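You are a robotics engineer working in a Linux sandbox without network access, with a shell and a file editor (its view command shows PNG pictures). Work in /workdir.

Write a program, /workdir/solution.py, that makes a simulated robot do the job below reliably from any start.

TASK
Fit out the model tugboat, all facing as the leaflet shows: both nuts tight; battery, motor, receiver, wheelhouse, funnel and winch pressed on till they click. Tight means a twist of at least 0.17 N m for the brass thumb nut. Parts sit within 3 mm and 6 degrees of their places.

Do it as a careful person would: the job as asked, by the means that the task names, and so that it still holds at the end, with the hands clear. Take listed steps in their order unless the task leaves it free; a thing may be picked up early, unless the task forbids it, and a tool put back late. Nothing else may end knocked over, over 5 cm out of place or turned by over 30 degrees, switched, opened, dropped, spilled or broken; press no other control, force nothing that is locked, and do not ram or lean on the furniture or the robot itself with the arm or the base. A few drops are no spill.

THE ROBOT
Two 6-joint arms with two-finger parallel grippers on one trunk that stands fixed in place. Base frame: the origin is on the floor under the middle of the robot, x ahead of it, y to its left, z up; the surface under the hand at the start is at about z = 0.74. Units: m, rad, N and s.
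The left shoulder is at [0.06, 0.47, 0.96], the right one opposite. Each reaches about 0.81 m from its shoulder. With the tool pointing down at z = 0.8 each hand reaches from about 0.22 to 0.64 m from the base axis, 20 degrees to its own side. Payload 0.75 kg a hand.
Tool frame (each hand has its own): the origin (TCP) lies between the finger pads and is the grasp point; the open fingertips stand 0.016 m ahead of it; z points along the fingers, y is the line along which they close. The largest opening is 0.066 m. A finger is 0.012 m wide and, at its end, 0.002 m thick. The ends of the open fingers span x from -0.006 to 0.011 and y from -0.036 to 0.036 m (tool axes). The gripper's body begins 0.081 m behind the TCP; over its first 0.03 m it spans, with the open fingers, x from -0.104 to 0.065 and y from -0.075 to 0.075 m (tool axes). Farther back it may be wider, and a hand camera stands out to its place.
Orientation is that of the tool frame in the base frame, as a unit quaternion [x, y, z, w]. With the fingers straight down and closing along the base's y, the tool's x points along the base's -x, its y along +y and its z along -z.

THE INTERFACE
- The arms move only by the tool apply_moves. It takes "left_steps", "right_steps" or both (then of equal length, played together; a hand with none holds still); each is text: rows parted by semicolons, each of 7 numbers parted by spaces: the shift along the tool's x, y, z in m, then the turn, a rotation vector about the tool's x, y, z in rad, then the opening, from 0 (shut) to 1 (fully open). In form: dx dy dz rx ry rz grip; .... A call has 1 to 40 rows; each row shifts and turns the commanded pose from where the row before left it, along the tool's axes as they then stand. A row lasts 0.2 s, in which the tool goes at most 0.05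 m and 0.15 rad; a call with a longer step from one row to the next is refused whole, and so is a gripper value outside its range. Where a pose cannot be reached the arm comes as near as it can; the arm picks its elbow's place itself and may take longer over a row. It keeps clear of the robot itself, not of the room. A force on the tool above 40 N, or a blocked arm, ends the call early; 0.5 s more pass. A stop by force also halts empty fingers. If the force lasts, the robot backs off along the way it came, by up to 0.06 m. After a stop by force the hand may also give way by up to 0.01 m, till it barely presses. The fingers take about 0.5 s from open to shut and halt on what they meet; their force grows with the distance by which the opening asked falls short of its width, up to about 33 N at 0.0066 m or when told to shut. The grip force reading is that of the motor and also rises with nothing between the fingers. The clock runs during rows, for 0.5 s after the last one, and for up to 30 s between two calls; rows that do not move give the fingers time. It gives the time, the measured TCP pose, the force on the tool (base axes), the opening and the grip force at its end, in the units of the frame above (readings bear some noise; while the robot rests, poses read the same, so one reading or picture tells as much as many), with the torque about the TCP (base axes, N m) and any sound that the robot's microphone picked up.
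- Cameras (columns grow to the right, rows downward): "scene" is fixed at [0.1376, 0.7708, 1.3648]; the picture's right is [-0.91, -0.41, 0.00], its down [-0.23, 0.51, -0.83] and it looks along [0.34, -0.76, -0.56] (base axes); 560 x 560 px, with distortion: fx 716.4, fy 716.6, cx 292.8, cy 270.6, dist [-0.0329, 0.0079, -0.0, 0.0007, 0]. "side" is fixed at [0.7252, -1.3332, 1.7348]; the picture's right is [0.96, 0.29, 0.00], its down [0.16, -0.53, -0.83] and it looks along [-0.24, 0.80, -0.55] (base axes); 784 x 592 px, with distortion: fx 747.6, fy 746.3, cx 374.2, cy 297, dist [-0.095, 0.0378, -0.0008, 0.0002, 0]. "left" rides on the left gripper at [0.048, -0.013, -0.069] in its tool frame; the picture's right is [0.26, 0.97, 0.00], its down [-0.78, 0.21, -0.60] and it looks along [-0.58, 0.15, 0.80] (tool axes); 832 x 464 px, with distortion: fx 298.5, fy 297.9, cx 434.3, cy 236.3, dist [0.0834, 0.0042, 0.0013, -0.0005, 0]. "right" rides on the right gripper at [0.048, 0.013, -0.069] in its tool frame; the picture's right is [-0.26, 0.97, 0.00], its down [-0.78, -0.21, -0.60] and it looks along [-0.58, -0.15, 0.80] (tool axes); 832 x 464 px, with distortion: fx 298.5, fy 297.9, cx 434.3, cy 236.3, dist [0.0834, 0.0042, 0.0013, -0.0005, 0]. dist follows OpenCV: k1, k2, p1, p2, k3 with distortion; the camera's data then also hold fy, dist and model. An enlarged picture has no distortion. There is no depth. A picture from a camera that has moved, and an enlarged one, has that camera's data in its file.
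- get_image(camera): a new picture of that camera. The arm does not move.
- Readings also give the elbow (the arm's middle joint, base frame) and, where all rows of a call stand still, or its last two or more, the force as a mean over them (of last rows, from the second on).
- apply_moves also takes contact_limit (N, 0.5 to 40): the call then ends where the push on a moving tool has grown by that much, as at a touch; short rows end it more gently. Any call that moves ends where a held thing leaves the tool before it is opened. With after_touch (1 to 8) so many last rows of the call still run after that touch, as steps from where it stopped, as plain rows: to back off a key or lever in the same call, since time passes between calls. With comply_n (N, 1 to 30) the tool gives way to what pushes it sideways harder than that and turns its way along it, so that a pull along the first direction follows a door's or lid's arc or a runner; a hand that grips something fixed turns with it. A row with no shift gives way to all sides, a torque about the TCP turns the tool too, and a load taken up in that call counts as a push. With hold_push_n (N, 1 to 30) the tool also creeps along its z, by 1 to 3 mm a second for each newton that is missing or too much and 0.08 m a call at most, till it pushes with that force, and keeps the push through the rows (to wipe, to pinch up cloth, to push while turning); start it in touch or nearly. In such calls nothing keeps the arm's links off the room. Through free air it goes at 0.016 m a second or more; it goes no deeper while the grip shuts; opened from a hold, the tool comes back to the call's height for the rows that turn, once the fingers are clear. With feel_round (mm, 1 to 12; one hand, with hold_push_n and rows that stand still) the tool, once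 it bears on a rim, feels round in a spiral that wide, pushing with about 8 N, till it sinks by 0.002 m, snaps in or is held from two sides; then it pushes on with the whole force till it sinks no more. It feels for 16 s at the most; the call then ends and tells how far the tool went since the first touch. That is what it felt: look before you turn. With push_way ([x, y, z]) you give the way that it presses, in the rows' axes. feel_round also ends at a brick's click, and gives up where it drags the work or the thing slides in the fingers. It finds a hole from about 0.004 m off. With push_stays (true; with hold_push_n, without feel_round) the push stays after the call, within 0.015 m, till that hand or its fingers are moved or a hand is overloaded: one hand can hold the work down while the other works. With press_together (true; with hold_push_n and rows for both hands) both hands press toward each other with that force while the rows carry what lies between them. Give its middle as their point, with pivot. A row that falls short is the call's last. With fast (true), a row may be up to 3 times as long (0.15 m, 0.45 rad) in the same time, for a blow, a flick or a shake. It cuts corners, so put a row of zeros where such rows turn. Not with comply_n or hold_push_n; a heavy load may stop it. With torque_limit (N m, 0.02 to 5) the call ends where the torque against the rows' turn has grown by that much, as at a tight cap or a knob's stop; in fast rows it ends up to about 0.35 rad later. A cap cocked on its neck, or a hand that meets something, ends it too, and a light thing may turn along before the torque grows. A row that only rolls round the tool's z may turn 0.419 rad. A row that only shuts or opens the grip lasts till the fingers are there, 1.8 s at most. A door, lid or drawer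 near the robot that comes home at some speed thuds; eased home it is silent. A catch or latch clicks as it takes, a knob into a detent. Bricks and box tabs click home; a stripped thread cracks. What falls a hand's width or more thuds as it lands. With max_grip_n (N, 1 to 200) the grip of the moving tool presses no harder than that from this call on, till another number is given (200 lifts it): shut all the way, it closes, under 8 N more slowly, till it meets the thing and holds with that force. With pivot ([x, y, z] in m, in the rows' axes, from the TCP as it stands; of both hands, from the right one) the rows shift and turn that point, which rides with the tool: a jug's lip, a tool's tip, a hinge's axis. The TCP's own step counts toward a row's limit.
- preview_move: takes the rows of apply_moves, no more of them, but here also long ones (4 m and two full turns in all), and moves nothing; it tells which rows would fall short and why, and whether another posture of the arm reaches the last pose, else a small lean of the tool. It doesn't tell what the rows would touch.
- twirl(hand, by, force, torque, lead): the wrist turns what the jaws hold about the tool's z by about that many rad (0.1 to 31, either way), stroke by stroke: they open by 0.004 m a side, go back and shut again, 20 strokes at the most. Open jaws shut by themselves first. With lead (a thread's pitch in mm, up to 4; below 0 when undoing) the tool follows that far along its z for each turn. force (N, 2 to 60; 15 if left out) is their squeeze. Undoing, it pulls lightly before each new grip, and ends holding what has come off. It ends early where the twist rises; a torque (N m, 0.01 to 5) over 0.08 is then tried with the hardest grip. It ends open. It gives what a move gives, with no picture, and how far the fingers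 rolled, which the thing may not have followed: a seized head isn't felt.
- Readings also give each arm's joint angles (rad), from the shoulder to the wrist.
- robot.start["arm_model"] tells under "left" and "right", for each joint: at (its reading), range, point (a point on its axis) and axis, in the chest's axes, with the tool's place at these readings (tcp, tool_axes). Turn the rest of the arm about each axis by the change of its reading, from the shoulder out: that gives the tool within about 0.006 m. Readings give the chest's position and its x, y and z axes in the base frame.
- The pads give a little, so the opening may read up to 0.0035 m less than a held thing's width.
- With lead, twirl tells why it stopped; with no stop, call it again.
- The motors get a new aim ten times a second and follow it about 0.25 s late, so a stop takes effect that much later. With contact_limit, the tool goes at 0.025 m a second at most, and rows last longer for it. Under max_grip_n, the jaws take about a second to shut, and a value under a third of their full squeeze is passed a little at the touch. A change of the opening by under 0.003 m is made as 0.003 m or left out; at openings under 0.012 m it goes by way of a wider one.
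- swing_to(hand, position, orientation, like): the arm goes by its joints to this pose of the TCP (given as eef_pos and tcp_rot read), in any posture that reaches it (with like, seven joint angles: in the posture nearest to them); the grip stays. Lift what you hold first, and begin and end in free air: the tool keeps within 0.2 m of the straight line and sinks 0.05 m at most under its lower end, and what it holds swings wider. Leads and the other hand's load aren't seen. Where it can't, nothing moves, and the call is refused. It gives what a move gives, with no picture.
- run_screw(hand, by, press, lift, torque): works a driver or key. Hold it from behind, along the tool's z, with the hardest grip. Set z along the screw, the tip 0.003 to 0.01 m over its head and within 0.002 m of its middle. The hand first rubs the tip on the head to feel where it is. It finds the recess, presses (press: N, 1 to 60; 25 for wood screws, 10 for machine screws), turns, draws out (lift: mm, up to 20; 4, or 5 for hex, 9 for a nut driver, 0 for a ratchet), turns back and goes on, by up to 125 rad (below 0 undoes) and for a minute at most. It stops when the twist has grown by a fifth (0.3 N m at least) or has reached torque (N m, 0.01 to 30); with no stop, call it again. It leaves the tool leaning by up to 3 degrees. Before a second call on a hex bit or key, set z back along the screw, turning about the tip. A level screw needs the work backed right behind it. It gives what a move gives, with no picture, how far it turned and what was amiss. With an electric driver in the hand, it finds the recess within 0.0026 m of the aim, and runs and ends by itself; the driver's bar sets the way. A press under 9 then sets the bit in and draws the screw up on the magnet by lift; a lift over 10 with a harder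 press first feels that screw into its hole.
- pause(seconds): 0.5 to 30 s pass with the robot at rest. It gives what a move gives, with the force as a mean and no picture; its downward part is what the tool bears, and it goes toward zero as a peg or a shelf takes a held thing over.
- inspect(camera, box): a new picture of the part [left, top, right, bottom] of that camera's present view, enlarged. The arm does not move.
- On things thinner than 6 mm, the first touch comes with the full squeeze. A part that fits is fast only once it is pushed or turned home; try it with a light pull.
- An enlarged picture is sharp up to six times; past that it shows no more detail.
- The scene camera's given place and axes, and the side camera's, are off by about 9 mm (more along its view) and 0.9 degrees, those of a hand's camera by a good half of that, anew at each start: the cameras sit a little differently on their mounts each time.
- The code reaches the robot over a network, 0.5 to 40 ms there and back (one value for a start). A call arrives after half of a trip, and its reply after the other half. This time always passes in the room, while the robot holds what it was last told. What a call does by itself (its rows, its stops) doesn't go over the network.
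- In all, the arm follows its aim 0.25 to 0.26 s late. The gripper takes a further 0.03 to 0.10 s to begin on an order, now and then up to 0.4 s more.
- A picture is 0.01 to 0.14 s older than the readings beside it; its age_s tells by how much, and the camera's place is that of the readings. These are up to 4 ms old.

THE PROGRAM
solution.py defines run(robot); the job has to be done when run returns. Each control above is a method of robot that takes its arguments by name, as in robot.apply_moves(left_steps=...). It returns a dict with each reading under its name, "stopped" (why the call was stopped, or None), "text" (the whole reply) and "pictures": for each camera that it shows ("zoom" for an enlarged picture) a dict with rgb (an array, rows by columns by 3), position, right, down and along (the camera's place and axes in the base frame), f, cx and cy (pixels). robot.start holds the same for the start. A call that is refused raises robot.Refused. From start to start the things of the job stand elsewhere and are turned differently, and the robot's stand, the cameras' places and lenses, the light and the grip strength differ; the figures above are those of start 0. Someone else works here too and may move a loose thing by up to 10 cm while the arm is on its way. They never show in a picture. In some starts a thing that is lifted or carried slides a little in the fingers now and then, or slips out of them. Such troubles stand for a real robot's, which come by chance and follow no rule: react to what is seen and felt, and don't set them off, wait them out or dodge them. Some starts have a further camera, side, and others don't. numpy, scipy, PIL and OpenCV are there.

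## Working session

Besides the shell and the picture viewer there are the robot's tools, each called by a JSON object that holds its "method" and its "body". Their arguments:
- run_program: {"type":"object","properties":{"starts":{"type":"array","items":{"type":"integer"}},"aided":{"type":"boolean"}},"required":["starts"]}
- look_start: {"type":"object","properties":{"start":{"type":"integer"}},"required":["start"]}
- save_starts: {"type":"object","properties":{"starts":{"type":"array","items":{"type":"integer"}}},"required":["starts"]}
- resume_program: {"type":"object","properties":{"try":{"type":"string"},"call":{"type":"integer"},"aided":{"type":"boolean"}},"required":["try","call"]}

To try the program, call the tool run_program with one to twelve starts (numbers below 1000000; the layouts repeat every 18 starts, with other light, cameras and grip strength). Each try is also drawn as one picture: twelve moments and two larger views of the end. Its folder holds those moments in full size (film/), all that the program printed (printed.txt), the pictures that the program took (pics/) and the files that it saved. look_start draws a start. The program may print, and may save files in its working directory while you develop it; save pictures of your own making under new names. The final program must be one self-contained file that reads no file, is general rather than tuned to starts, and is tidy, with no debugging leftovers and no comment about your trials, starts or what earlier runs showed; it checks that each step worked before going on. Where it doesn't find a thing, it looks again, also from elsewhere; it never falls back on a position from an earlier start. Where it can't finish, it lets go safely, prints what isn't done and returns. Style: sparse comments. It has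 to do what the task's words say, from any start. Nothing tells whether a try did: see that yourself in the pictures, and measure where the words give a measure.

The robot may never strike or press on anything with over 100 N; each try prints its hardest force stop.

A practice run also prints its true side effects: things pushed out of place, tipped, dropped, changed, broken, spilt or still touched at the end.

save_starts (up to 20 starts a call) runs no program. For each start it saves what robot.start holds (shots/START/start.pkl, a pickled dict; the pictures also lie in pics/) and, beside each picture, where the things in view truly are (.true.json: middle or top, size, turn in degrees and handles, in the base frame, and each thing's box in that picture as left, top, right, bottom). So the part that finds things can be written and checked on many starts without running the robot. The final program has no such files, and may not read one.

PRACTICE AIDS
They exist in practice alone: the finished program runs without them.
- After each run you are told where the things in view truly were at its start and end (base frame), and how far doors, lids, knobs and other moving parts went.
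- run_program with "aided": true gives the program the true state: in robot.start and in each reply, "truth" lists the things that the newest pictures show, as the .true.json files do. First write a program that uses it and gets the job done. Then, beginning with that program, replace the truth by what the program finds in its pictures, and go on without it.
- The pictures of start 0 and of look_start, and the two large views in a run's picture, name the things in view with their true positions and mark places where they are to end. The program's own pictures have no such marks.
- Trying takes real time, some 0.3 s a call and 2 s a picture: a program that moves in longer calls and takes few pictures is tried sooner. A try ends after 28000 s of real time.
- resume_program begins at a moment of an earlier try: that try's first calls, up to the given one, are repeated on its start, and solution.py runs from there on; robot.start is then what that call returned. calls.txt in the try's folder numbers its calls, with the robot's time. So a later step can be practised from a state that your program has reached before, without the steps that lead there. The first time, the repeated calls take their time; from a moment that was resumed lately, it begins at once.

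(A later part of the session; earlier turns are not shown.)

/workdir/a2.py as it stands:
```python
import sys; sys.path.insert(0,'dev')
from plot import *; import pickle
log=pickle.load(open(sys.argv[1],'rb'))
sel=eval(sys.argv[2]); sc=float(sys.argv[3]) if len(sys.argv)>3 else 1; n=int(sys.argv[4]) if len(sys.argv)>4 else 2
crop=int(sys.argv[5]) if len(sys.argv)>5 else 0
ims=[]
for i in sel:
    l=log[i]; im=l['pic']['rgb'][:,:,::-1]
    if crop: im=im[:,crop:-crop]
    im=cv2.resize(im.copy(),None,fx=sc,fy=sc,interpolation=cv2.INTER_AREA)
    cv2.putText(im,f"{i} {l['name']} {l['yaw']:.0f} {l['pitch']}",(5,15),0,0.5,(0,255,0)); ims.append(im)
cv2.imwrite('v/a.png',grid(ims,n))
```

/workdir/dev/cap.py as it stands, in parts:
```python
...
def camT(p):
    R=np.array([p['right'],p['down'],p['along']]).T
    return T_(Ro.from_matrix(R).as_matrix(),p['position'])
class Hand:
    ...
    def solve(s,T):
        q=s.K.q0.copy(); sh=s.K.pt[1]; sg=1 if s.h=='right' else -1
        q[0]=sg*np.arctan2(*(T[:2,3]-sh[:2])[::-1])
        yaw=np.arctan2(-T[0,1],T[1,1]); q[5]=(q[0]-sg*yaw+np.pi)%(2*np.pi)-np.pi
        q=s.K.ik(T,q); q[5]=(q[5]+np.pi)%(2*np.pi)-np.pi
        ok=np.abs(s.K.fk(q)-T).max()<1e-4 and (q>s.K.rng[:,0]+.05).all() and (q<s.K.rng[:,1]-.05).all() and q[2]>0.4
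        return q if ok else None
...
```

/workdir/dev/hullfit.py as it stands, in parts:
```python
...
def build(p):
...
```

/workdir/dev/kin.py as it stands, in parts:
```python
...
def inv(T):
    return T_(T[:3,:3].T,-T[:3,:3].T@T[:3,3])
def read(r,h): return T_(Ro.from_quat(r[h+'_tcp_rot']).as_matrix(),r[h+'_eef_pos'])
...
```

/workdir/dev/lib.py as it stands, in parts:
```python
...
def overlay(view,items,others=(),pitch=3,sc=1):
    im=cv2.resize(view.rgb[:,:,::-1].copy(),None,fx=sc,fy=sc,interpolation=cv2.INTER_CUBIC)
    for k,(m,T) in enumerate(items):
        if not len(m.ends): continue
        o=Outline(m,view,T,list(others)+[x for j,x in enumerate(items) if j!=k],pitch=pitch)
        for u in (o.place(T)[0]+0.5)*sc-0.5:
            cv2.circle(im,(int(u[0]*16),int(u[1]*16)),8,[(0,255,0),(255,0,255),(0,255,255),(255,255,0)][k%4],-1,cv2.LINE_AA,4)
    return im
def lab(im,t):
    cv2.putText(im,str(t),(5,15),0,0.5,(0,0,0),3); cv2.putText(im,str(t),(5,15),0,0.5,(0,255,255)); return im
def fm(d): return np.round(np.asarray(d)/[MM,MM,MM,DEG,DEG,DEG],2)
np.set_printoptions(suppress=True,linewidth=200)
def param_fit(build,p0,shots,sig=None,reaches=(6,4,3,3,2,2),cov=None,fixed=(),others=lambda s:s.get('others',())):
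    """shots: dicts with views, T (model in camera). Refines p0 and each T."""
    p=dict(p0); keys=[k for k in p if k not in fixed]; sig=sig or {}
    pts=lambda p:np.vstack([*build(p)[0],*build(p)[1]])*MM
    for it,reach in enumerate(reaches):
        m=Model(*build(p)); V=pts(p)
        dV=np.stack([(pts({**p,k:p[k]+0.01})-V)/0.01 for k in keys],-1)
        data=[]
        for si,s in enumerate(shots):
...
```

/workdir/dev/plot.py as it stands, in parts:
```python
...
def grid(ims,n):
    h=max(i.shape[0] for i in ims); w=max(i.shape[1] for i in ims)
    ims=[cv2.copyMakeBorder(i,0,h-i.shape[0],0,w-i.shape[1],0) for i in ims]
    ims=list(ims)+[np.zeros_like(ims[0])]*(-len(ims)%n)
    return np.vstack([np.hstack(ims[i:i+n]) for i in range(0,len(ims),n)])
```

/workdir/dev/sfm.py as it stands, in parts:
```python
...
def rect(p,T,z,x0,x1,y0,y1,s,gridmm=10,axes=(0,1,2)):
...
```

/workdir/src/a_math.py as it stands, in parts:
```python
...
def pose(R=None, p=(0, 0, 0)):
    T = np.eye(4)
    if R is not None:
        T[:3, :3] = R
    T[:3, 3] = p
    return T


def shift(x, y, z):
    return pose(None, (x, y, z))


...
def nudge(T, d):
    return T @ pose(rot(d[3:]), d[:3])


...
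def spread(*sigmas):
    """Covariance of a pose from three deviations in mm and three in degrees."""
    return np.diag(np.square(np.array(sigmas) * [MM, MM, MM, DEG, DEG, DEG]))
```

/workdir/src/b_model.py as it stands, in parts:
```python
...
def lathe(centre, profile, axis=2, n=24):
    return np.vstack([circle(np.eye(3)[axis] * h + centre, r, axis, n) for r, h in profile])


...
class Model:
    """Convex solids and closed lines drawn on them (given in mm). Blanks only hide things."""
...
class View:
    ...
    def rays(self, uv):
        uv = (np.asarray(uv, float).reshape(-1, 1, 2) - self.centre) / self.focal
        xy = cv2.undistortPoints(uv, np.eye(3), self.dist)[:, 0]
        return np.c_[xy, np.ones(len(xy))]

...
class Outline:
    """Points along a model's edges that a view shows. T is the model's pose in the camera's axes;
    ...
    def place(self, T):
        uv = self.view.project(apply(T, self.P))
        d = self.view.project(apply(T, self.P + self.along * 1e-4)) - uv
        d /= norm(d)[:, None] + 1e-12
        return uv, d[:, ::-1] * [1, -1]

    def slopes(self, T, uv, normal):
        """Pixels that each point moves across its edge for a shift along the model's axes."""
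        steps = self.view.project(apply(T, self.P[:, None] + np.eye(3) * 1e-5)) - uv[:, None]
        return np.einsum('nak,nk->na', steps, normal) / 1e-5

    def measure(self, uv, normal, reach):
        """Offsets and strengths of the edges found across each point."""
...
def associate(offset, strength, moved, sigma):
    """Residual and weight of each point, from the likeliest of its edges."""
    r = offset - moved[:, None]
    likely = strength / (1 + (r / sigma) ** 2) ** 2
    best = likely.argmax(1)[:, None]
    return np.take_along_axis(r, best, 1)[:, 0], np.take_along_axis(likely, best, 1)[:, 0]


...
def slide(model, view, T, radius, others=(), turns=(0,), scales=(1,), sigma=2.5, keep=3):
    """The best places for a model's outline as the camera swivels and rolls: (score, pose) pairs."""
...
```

View /workdir/v/a.png

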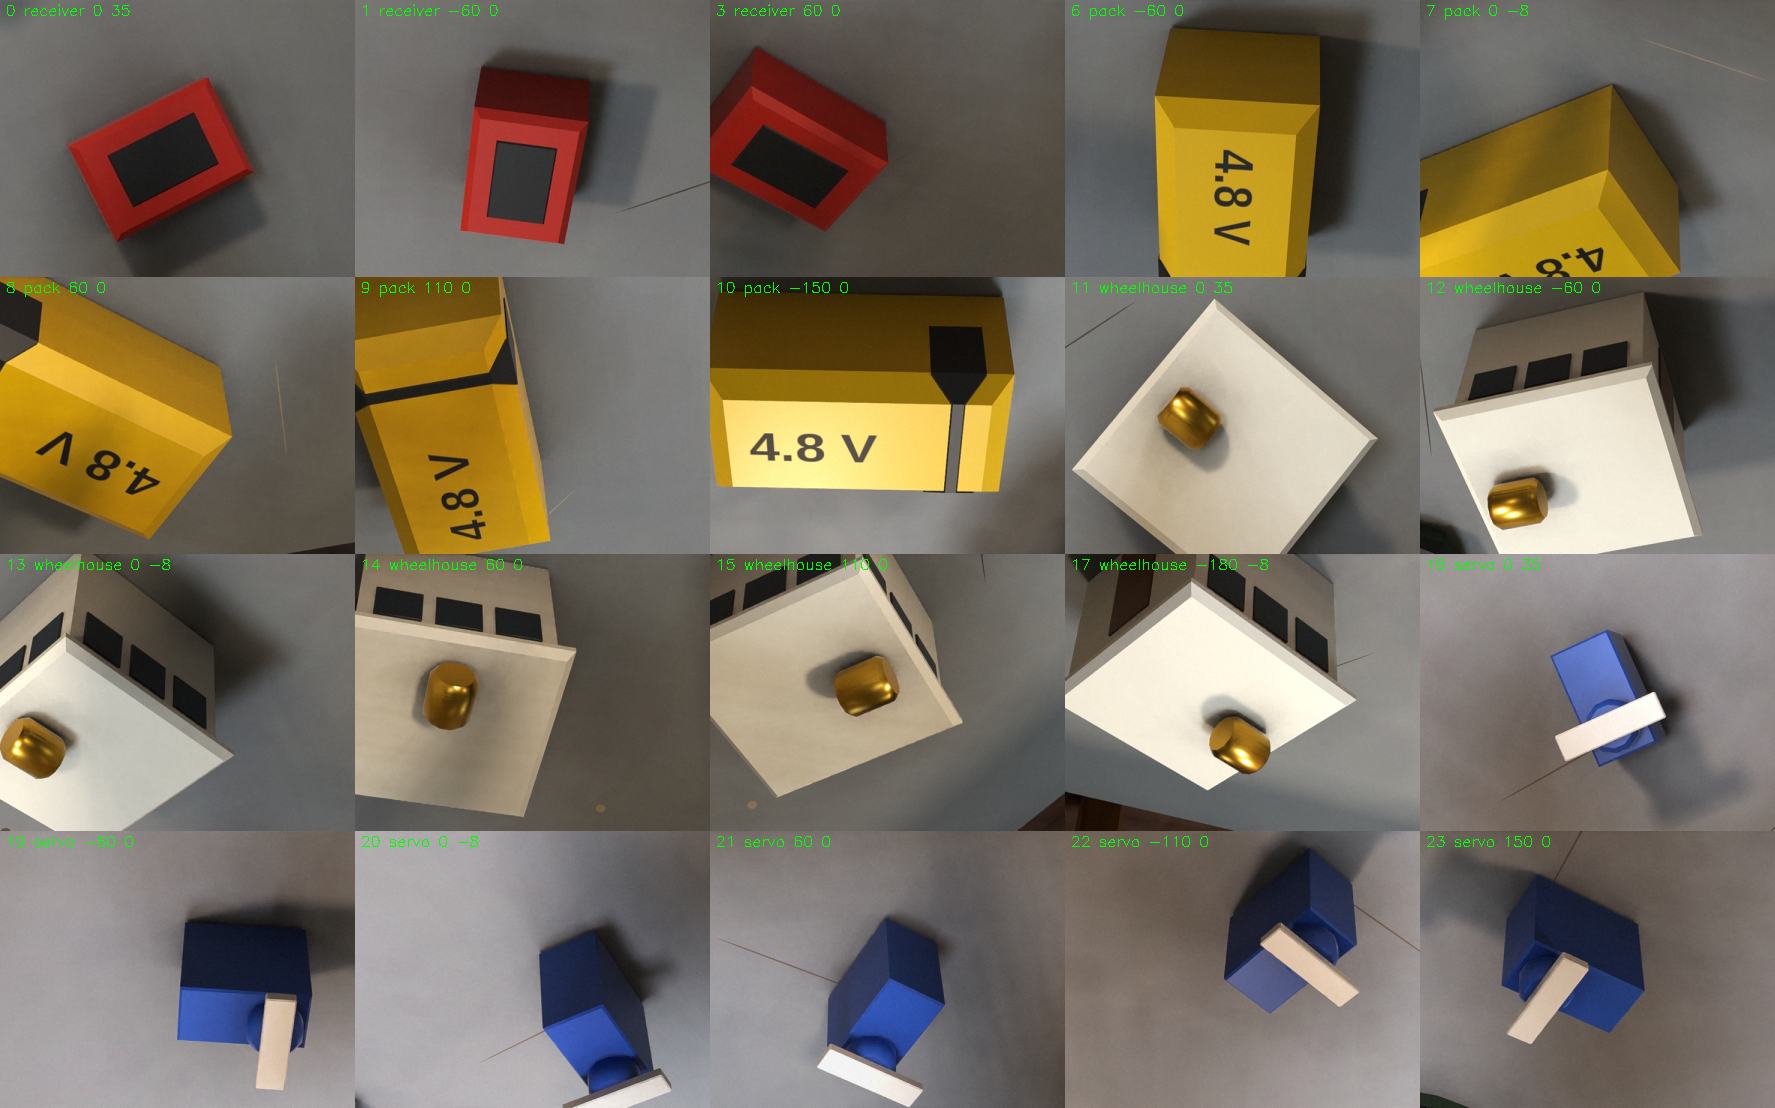

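```bash
cd /workdir; python3 a2.py runs/006_start8/log.pkl "[25,26,27,28,29,33,34,35,36,37,38,39,40,41]" 0.6 5 120; cp v/a.png v/b.png;  python3 a2.py runs/006_start8/log.pkl "[42,43,44,46,47,48,52,53]" 0.8 4
```

```text
(no output)
```

View /workdir/v/b.png

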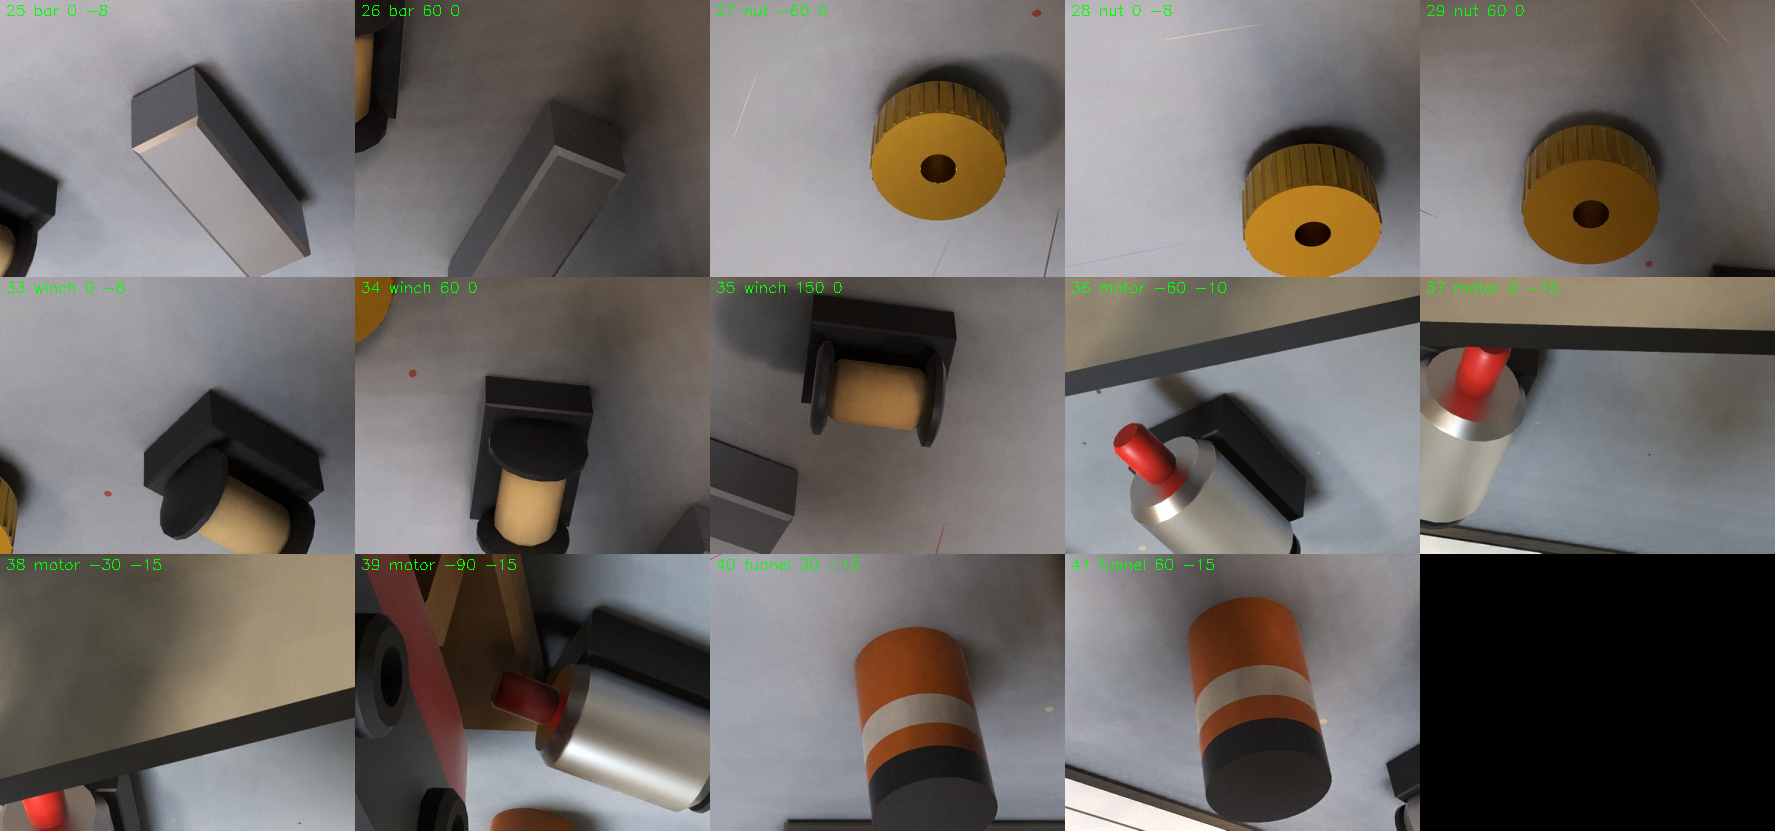

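View /workdir/v/a.png

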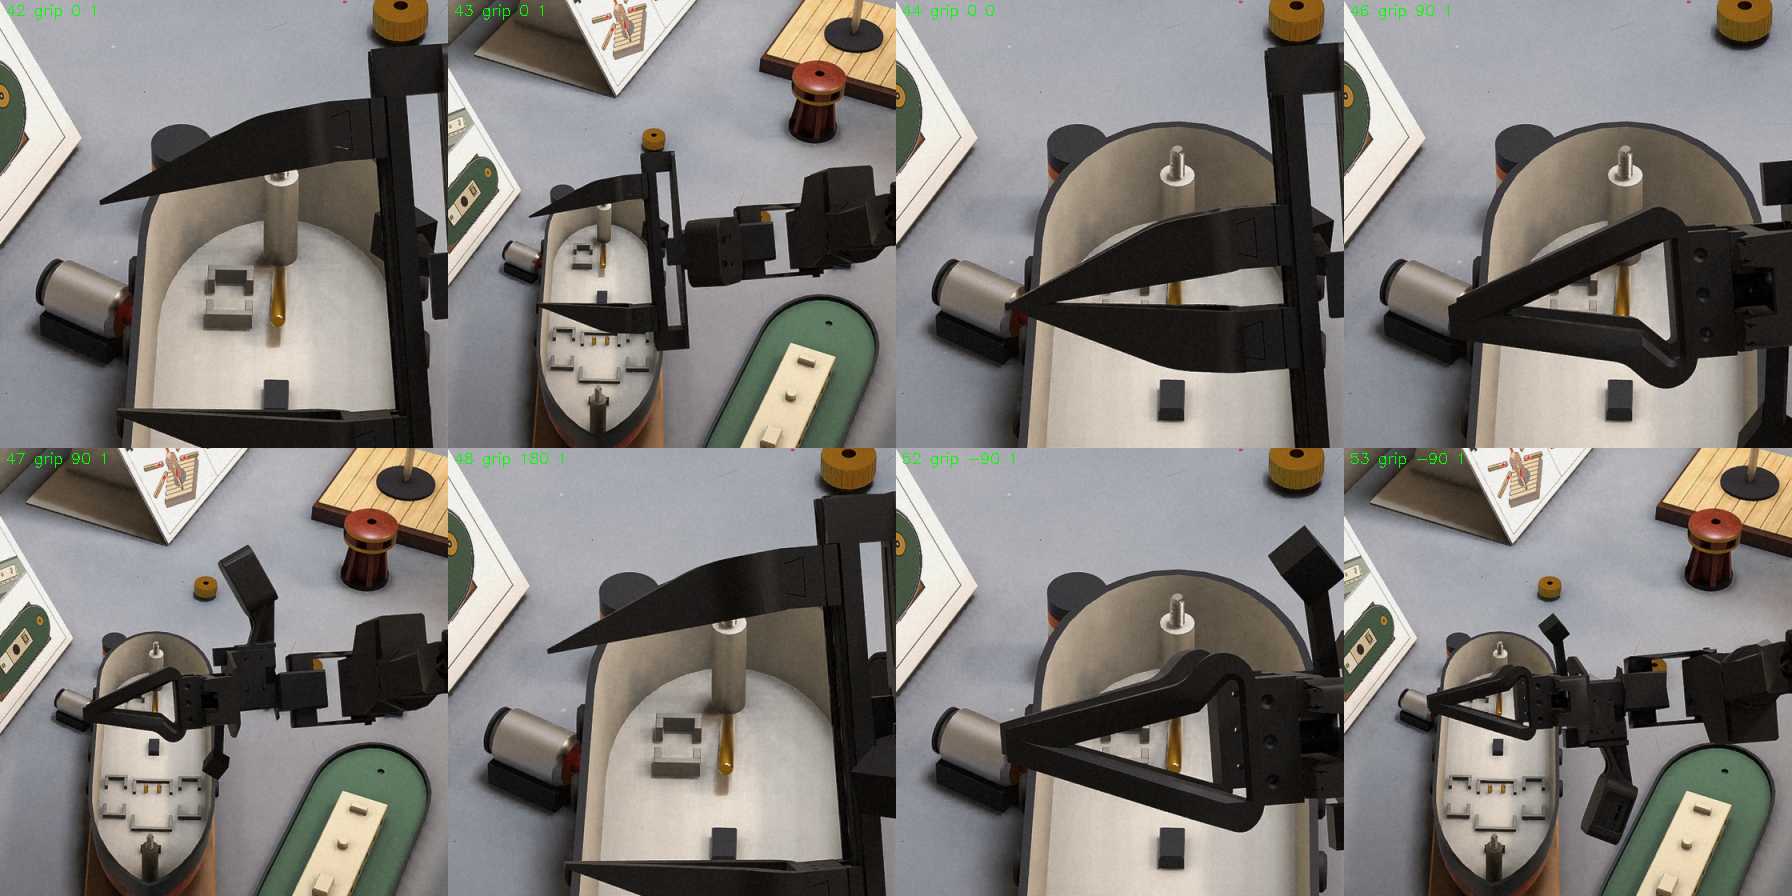

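```bash
cd /workdir; cat > a4.py <<'E'
import sys; sys.path.insert(0,'dev')
from sfm import *; from plot import *
log=pickle.load(open('runs/006_start8/log.pkl','rb'))
def r(i,axes,z,*a):
    l=log[i]; T=inv(read(l['r'],'left'))@camT(l['pic']); print(i,l['r']['left_width'],np.round(T[:3,3],3))
    return rect(l['pic'],T,z,*a,axes=axes)
A=[r(44,(2,1,0),0,-105,35,-45,45,6),r(46,(2,0,1),-33,-105,35,-45,45,6)]
B=[r(45,(2,1,0),0,-230,50,-115,115,3),r(47,(2,0,1),0,-230,50,-115,115,3)]
cv2.imwrite('v/a.png',np.vstack([np.hstack(A),np.hstack(B)]))
E
python3 a4.py; cp v/a.png v/b.png; python3 a2.py runs/006_start8/log.pkl "[54,58,62,55,59,63,64,68,72]" 0.7 3
```

```text
44 0.0 [-1.069  0.01  -0.006]
46 0.066 [ 0.013  1.069 -0.005]
45 0.0 [-1.069  0.01  -0.006]
47 0.066 [ 0.013  1.069 -0.005]
```

View /workdir/v/b.png

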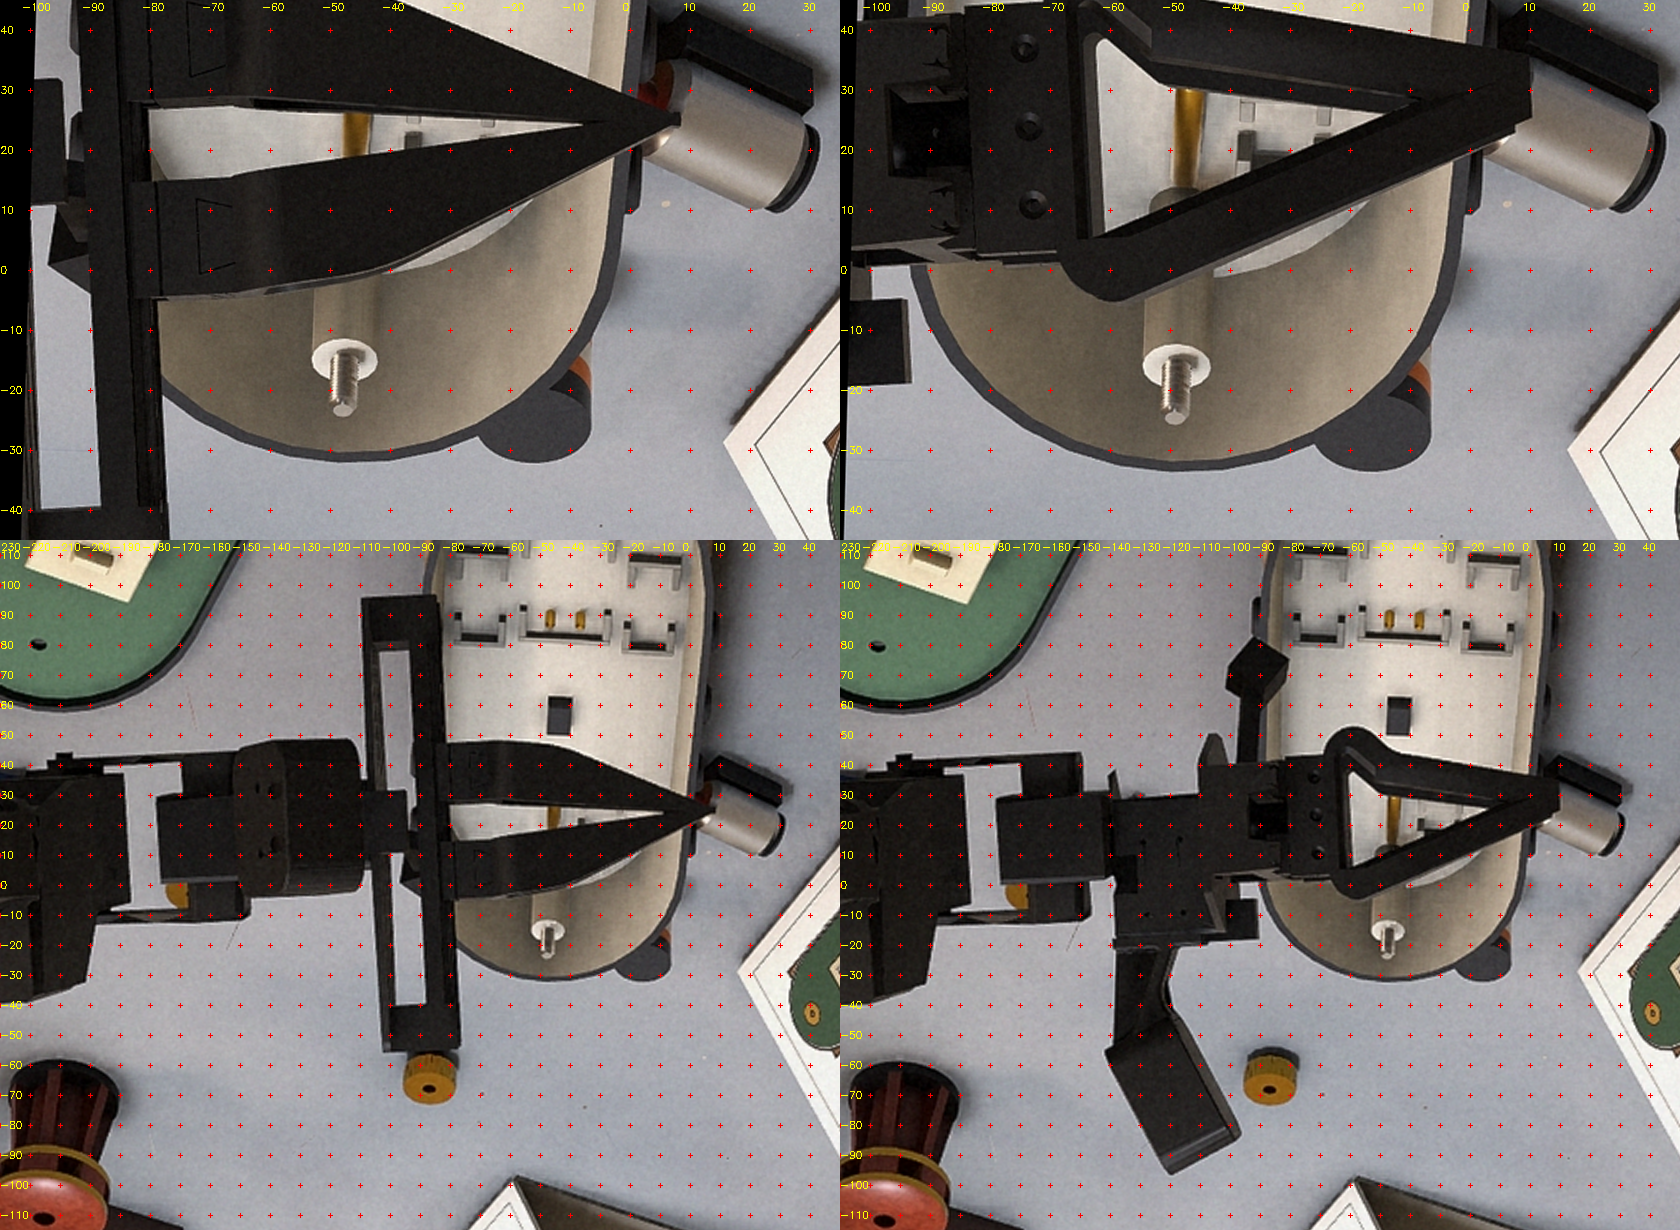

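View /workdir/v/a.png

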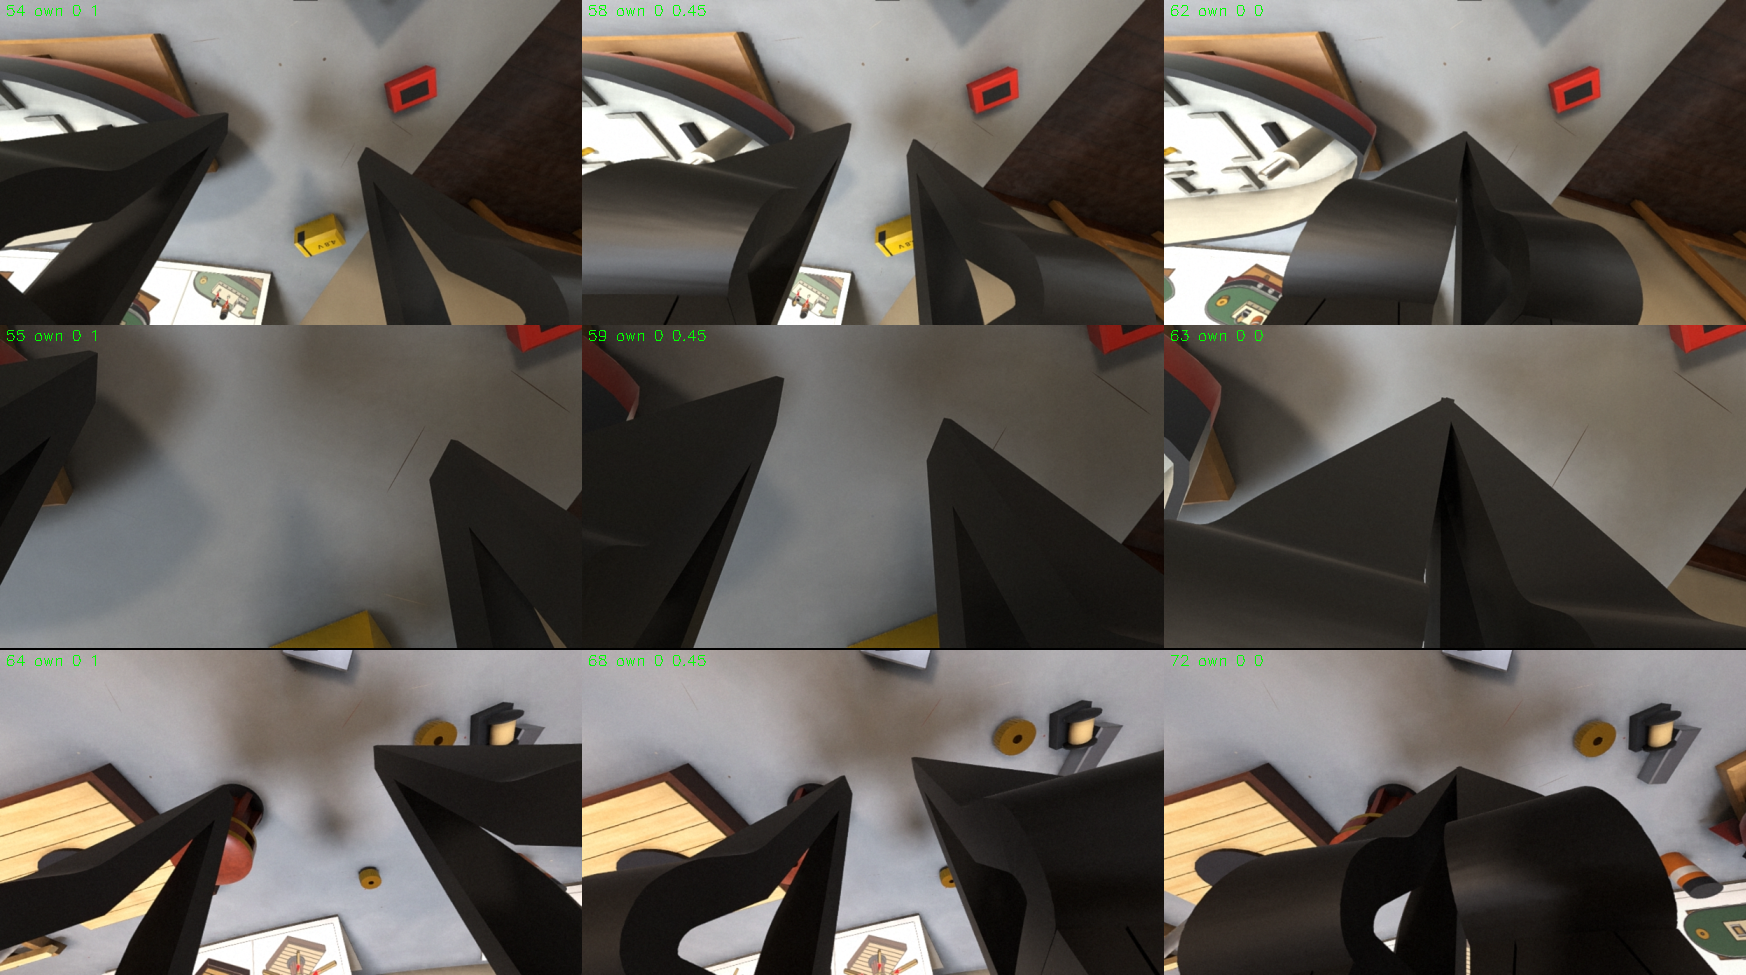

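```bash
cd /workdir; python3 - <<'E'
import re
s=open('dev/lib.py').read()
s=s[:s.index('def param_fit')]+'''def readT(r,h): return pose(Rotation.from_quat(r[h+'_tcp_rot']).as_matrix(),r[h+'_eef_pos'])
def param_fit(build,p0,shots,sig=None,reaches=(6,4,3,3,2,2),cov=None,fixed=(),quiet=False):
    """shots: dicts with views, T (model in camera), optional args, prior, cov, others."""
    p=dict(p0); keys=[k for k in p if k not in fixed]; sig=sig or {}
    def pts(p,a):
        b=build(p,*a); return np.vstack([*b[0],*b[1]])*MM
    for it,reach in enumerate(reaches):
        cache={}; data=[]
        for si,s in enumerate(shots):
            for v,a in zip(s['views'],s.get('args',[()]*99)):
                if a not in cache:
                    V=pts(p,a); cache[a]=Model(*build(p,*a)),np.stack([(pts({**p,k:p[k]+0.01},a)-V)/0.01 for k in keys],-1)
                m,dV=cache[a]
                o=Outline(m,v,s['T'],s.get('others',()),pitch=5)
                if len(o.P)<4: continue
                uv,n=o.place(s['T']); g=o.slopes(s['T'],uv,n)
                e=m.ends[o.edge]; dP=dV[e[:,1]]*(1-o.t)[:,None,None]+dV[e[:,0]]*o.t[:,None,None]
                data.append((si,np.c_[np.einsum('na,nak->nk',g,dP),g,np.cross(o.P,g)],*o.measure(uv,n,reach)))
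        K=len(keys); N=K+6*len(shots); d=np.zeros(N)
        for sg in np.geomspace(reach*.7,max(reach*.25,.8),5):
            A=np.zeros((N,N)); b=np.zeros(N); sup=[]
            for si,J,of,st in data:
                ix=np.r_[:K,K+6*si:K+6*si+6]; r,w=associate(of,st,J@d[ix],sg); sup.append(w.mean()); shots[si]['support']=w.mean(); w=w/(8*sg*sg)
                A[np.ix_(ix,ix)]+=(J.T*w)@J; b[ix]+=(J.T*w)@r
            for i,k in enumerate(keys):
                A[i,i]+=1/sig.get(k,1.5)**2; b[i]-=(p[k]+d[i]-p0[k])/sig.get(k,1.5)**2
            for si,s in enumerate(shots):
                ix=np.r_[K+6*si:K+6*si+6]; S=np.linalg.inv(s.get('cov',cov if cov is not None else spread(10,10,10,3,3,3))); A[np.ix_(ix,ix)]+=S
                b[ix]-=S@(d[ix]+(gap(s['prior'],s['T']) if 'prior' in s else 0))
            d+=np.linalg.solve(A,b)
        for i,k in enumerate(keys): p[k]+=d[i]
        for si,s in enumerate(shots): s['T']=nudge(s['T'],d[K+6*si:K+6*si+6])
    sd=np.sqrt(np.diag(np.linalg.inv(A)))
    if not quiet: print('support %.3f'%np.mean(sup),', '.join('%s=%.2f'%(k,p[k])+('(%.1f)'%sd[i] if sd[i]>.25 else '') for i,k in enumerate(keys)))
    return p
'''
open('dev/lib.py','w').write(s)
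E
cat > dev/fingerfit.py <<'E'
from lib import *
from scipy.optimize import least_squares
log=pickle.load(open('runs/006_start8/log.pkl','rb'))
for h,ids,picks in(('left',(55,59),[[(138,41),(136,111),(650,166),(614,221)],[(288,76),(277,141),(520,133),(493,195)]]),):
    X=inv(readT(log[ids[0]]['r'],h))@View(log[ids[0]]['pic']).given
    print(np.round(X,4)); 
    for i,pk in zip(ids,picks):
        w=log[i]['r'][h+'_width']; v=View(log[i]['pic']); r=v.rays(pk)@X[:3,:3].T
        print(w)
        # depth from the two fingers' known distance
        for a,b in((0,2),(1,3)):
            t=np.linalg.lstsq(np.c_[-r[a],r[b]],[0,w,0],rcond=None); print(np.round((X[:3,3]+r[a]*t[0][0])*1e3,1),np.round((X[:3,3]+r[b]*t[0][1])*1e3,1))
print([log[i]['r'][log[i]['hand']+'_width'] for i in range(54,74,2)])
E
python3 dev/fingerfit.py
```

```text
[[ 0.2579 -0.776  -0.5756  0.0481]
 [ 0.9662  0.2073  0.1534 -0.0131]
 [ 0.0003 -0.5957  0.8032 -0.0694]
 [ 0.      0.      0.      1.    ]]
0.066
[  4.1 -35.4  17.8] [ 3.9 30.6 17.7]
[ -6.4 -35.6  19.5] [-6.6 30.4 19.3]
0.03
[  4.2 -17.5  18. ] [ 4.  12.5 17.9]
[ -6.1 -17.5  19.5] [-6.7 12.5 19.2]
[0.066, 0.046, 0.03, 0.013, 0.0, 0.066, 0.046, 0.03, 0.013, 0.0]
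```

```bash
cd /workdir; cat > dev/fingerfit.py <<'E'
from lib import *
p0=dict(zt=14,xa=-5.2,xb=5.2,t0=1.2,ka=25.5,kb=11.5,yi=4.6,yo=20.5,ba=0.,bb=0.)
def build(p,w):
    g=type('P',(),p); z1=g.zt-50
    a,b=g.xa-g.ka*50/67,g.xb+g.kb*50/62
    one=np.array([(x,y,g.zt) for x in(g.xa,g.xb) for y in(0,g.t0)]+[(x,y,z1) for x in(a,b) for y in(g.yi,g.yo)],float)
    base=np.vstack([one[4:]+[0,0,.5],lathe((16,0,g.zt-72),[(10.5,6),(10.5,25.5)],axis=1,n=12),box(-30,22,6,25.5,g.zt-92,g.zt-66)])
    bump=lathe((16,0,g.zt-72),[(12,5),(12,27)],axis=1,n=12)
    back=np.vstack([one[4:]+[0,0,.5],box(-30,17,6,25.5,g.zt-92,g.zt-63)])
    f=lambda S:[(S+[0,w*500,0])*[1,s,1] for s in(1,-1)]
    return f(one),[],f(bump)+f(back)
def calib(views,ws,T0,p):
    m=Model(*build(p,ws[0])); best=None; out=[]
    for dz in(-8,0,8):
        for sc,T in slide(m,views[0],shift(0,0,dz*MM)@T0,60,sigma=4,keep=2):
            T=pose(T0[:3,:3],T[:3,3])
            f=fit(m,views[:1],T,spread(6,6,6,.6,.6,.6),reaches=(24,12,6,3),prior=T0)
            if best is None or f.support>best.support: best=f
    return best
if __name__=='__main__':
    log=pickle.load(open('runs/006_start8/log.pkl','rb')); shots=[]
    for h,ids in(('left',range(54,62)),('right',range(64,72))):
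        T0=inv(View(log[ids[0]]['pic']).given)@readT(log[ids[0]]['r'],h)
        s=dict(views=[View(log[i]['pic']) for i in ids],args=[(log[i]['r'][h+'_width'],) for i in ids],prior=T0,name=h); shots.append(s)
    for k in range(18):
        if k==8: continue
        d=pickle.load(open(f'shots/{k}/start.pkl','rb'))
        for h in('left','right'):
            v=View(d['pictures'][h]); shots.append(dict(views=[v],args=[(0.066,)],prior=inv(v.given)@readT(d,h),name=f'{k}{h}'))
    p=p0
    for rnd in range(2):
        for s in shots: s['T']=calib(s['views'],s['args'][0],s['prior'],p).T
        p=param_fit(build,p,shots,reaches=(10,8,6,4,3,3),cov=spread(4,4,4,.5,.5,.5),sig=dict(zt=6,xa=3,xb=3,ka=4,kb=4,yo=4))
    E=np.array([fm(gap(inv(s['prior']),inv(s['T']))) for s in shots]); print(E.mean(0),E.std(0))
    for s in shots[:12]: print(s['name'],round(s['support'],2),fm(gap(s['prior'],s['T'])))
    print(np.round([s['support'] for s in shots],2))
    pickle.dump((p,{s['name']:s['T'] for s in shots}),open('v/finger.pkl','wb'))
    cv2.imwrite('v/a.png',grid([lab(overlay(s['views'][k],[(Model(*build(p,*s['args'][k])),s['T'])]),s['name']) for s,k in((shots[0],0),(shots[0],5),(shots[1],4),(shots[4],0))],2))
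E
time python3 dev/fingerfit.py
```

```text
support 0.466 zt=17.61(0.7), xa=-2.80(0.6), xb=7.45(0.6), t0=1.93, ka=23.96, kb=12.01, yi=4.97, yo=24.68, ba=0.00(1.5), bb=0.00(1.5)
support 0.480 zt=17.63(0.7), xa=-2.43(0.6), xb=7.64(0.6), t0=1.82, ka=23.87, kb=12.04, yi=4.91, yo=24.49, ba=0.00(1.5), bb=0.00(1.5)
[ 0.78583333  0.09277778  0.09555556 -0.01583333 -0.01388889 -0.04611111] [3.87532893 3.81773465 5.05564231 0.3123244  0.14655825 0.30562575]
left 0.4 [-4.46 -2.43  1.54  0.46  0.91  0.45]
right 0.46 [ 6.56 -0.39 -1.35  0.13 -0.13 -0.26]
0left 0.44 [-2.16 -1.23  6.04 -0.03  0.24  0.33]
0right 0.51 [ 2.69  3.63 -4.44  0.33 -0.28  0.03]
1left 0.45 [-1.03 -1.89  7.24  0.01  0.38 -0.01]
1right 0.57 [ 4.12 -3.67 -6.26 -0.34 -0.06  0.53]
2left 0.51 [ 6.76 -3.14 -7.14  0.12 -0.56 -0.29]
2right 0.48 [ 0.08 -3.84  3.08 -0.32  0.19  0.25]
3left 0.45 [-3.75 -2.35 -0.61 -0.3  -0.28  0.44]
3right 0.43 [ 7.27 -1.09 -2.43  0.34  0.28 -0.18]
4left 0.41 [-0.15  2.75  8.65 -0.06 -0.17 -0.38]
4right 0.51 [ 4.51 -3.77 -4.93 -0.09 -0.37  0.28]
[0.4  0.46 0.44 0.51 0.45 0.57 0.51 0.48 0.45 0.43 0.41 0.51 0.52 0.36 0.53 0.44 0.45 0.58 0.32 0.51 0.33 0.5  0.5  0.53 0.3  0.4  0.46 0.57 0.48 0.51 0.54 0.61 0.32 0.49 0.49 0.48]
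real	0m14.667s
user	0m13.039s
sys	0m1.353s
```

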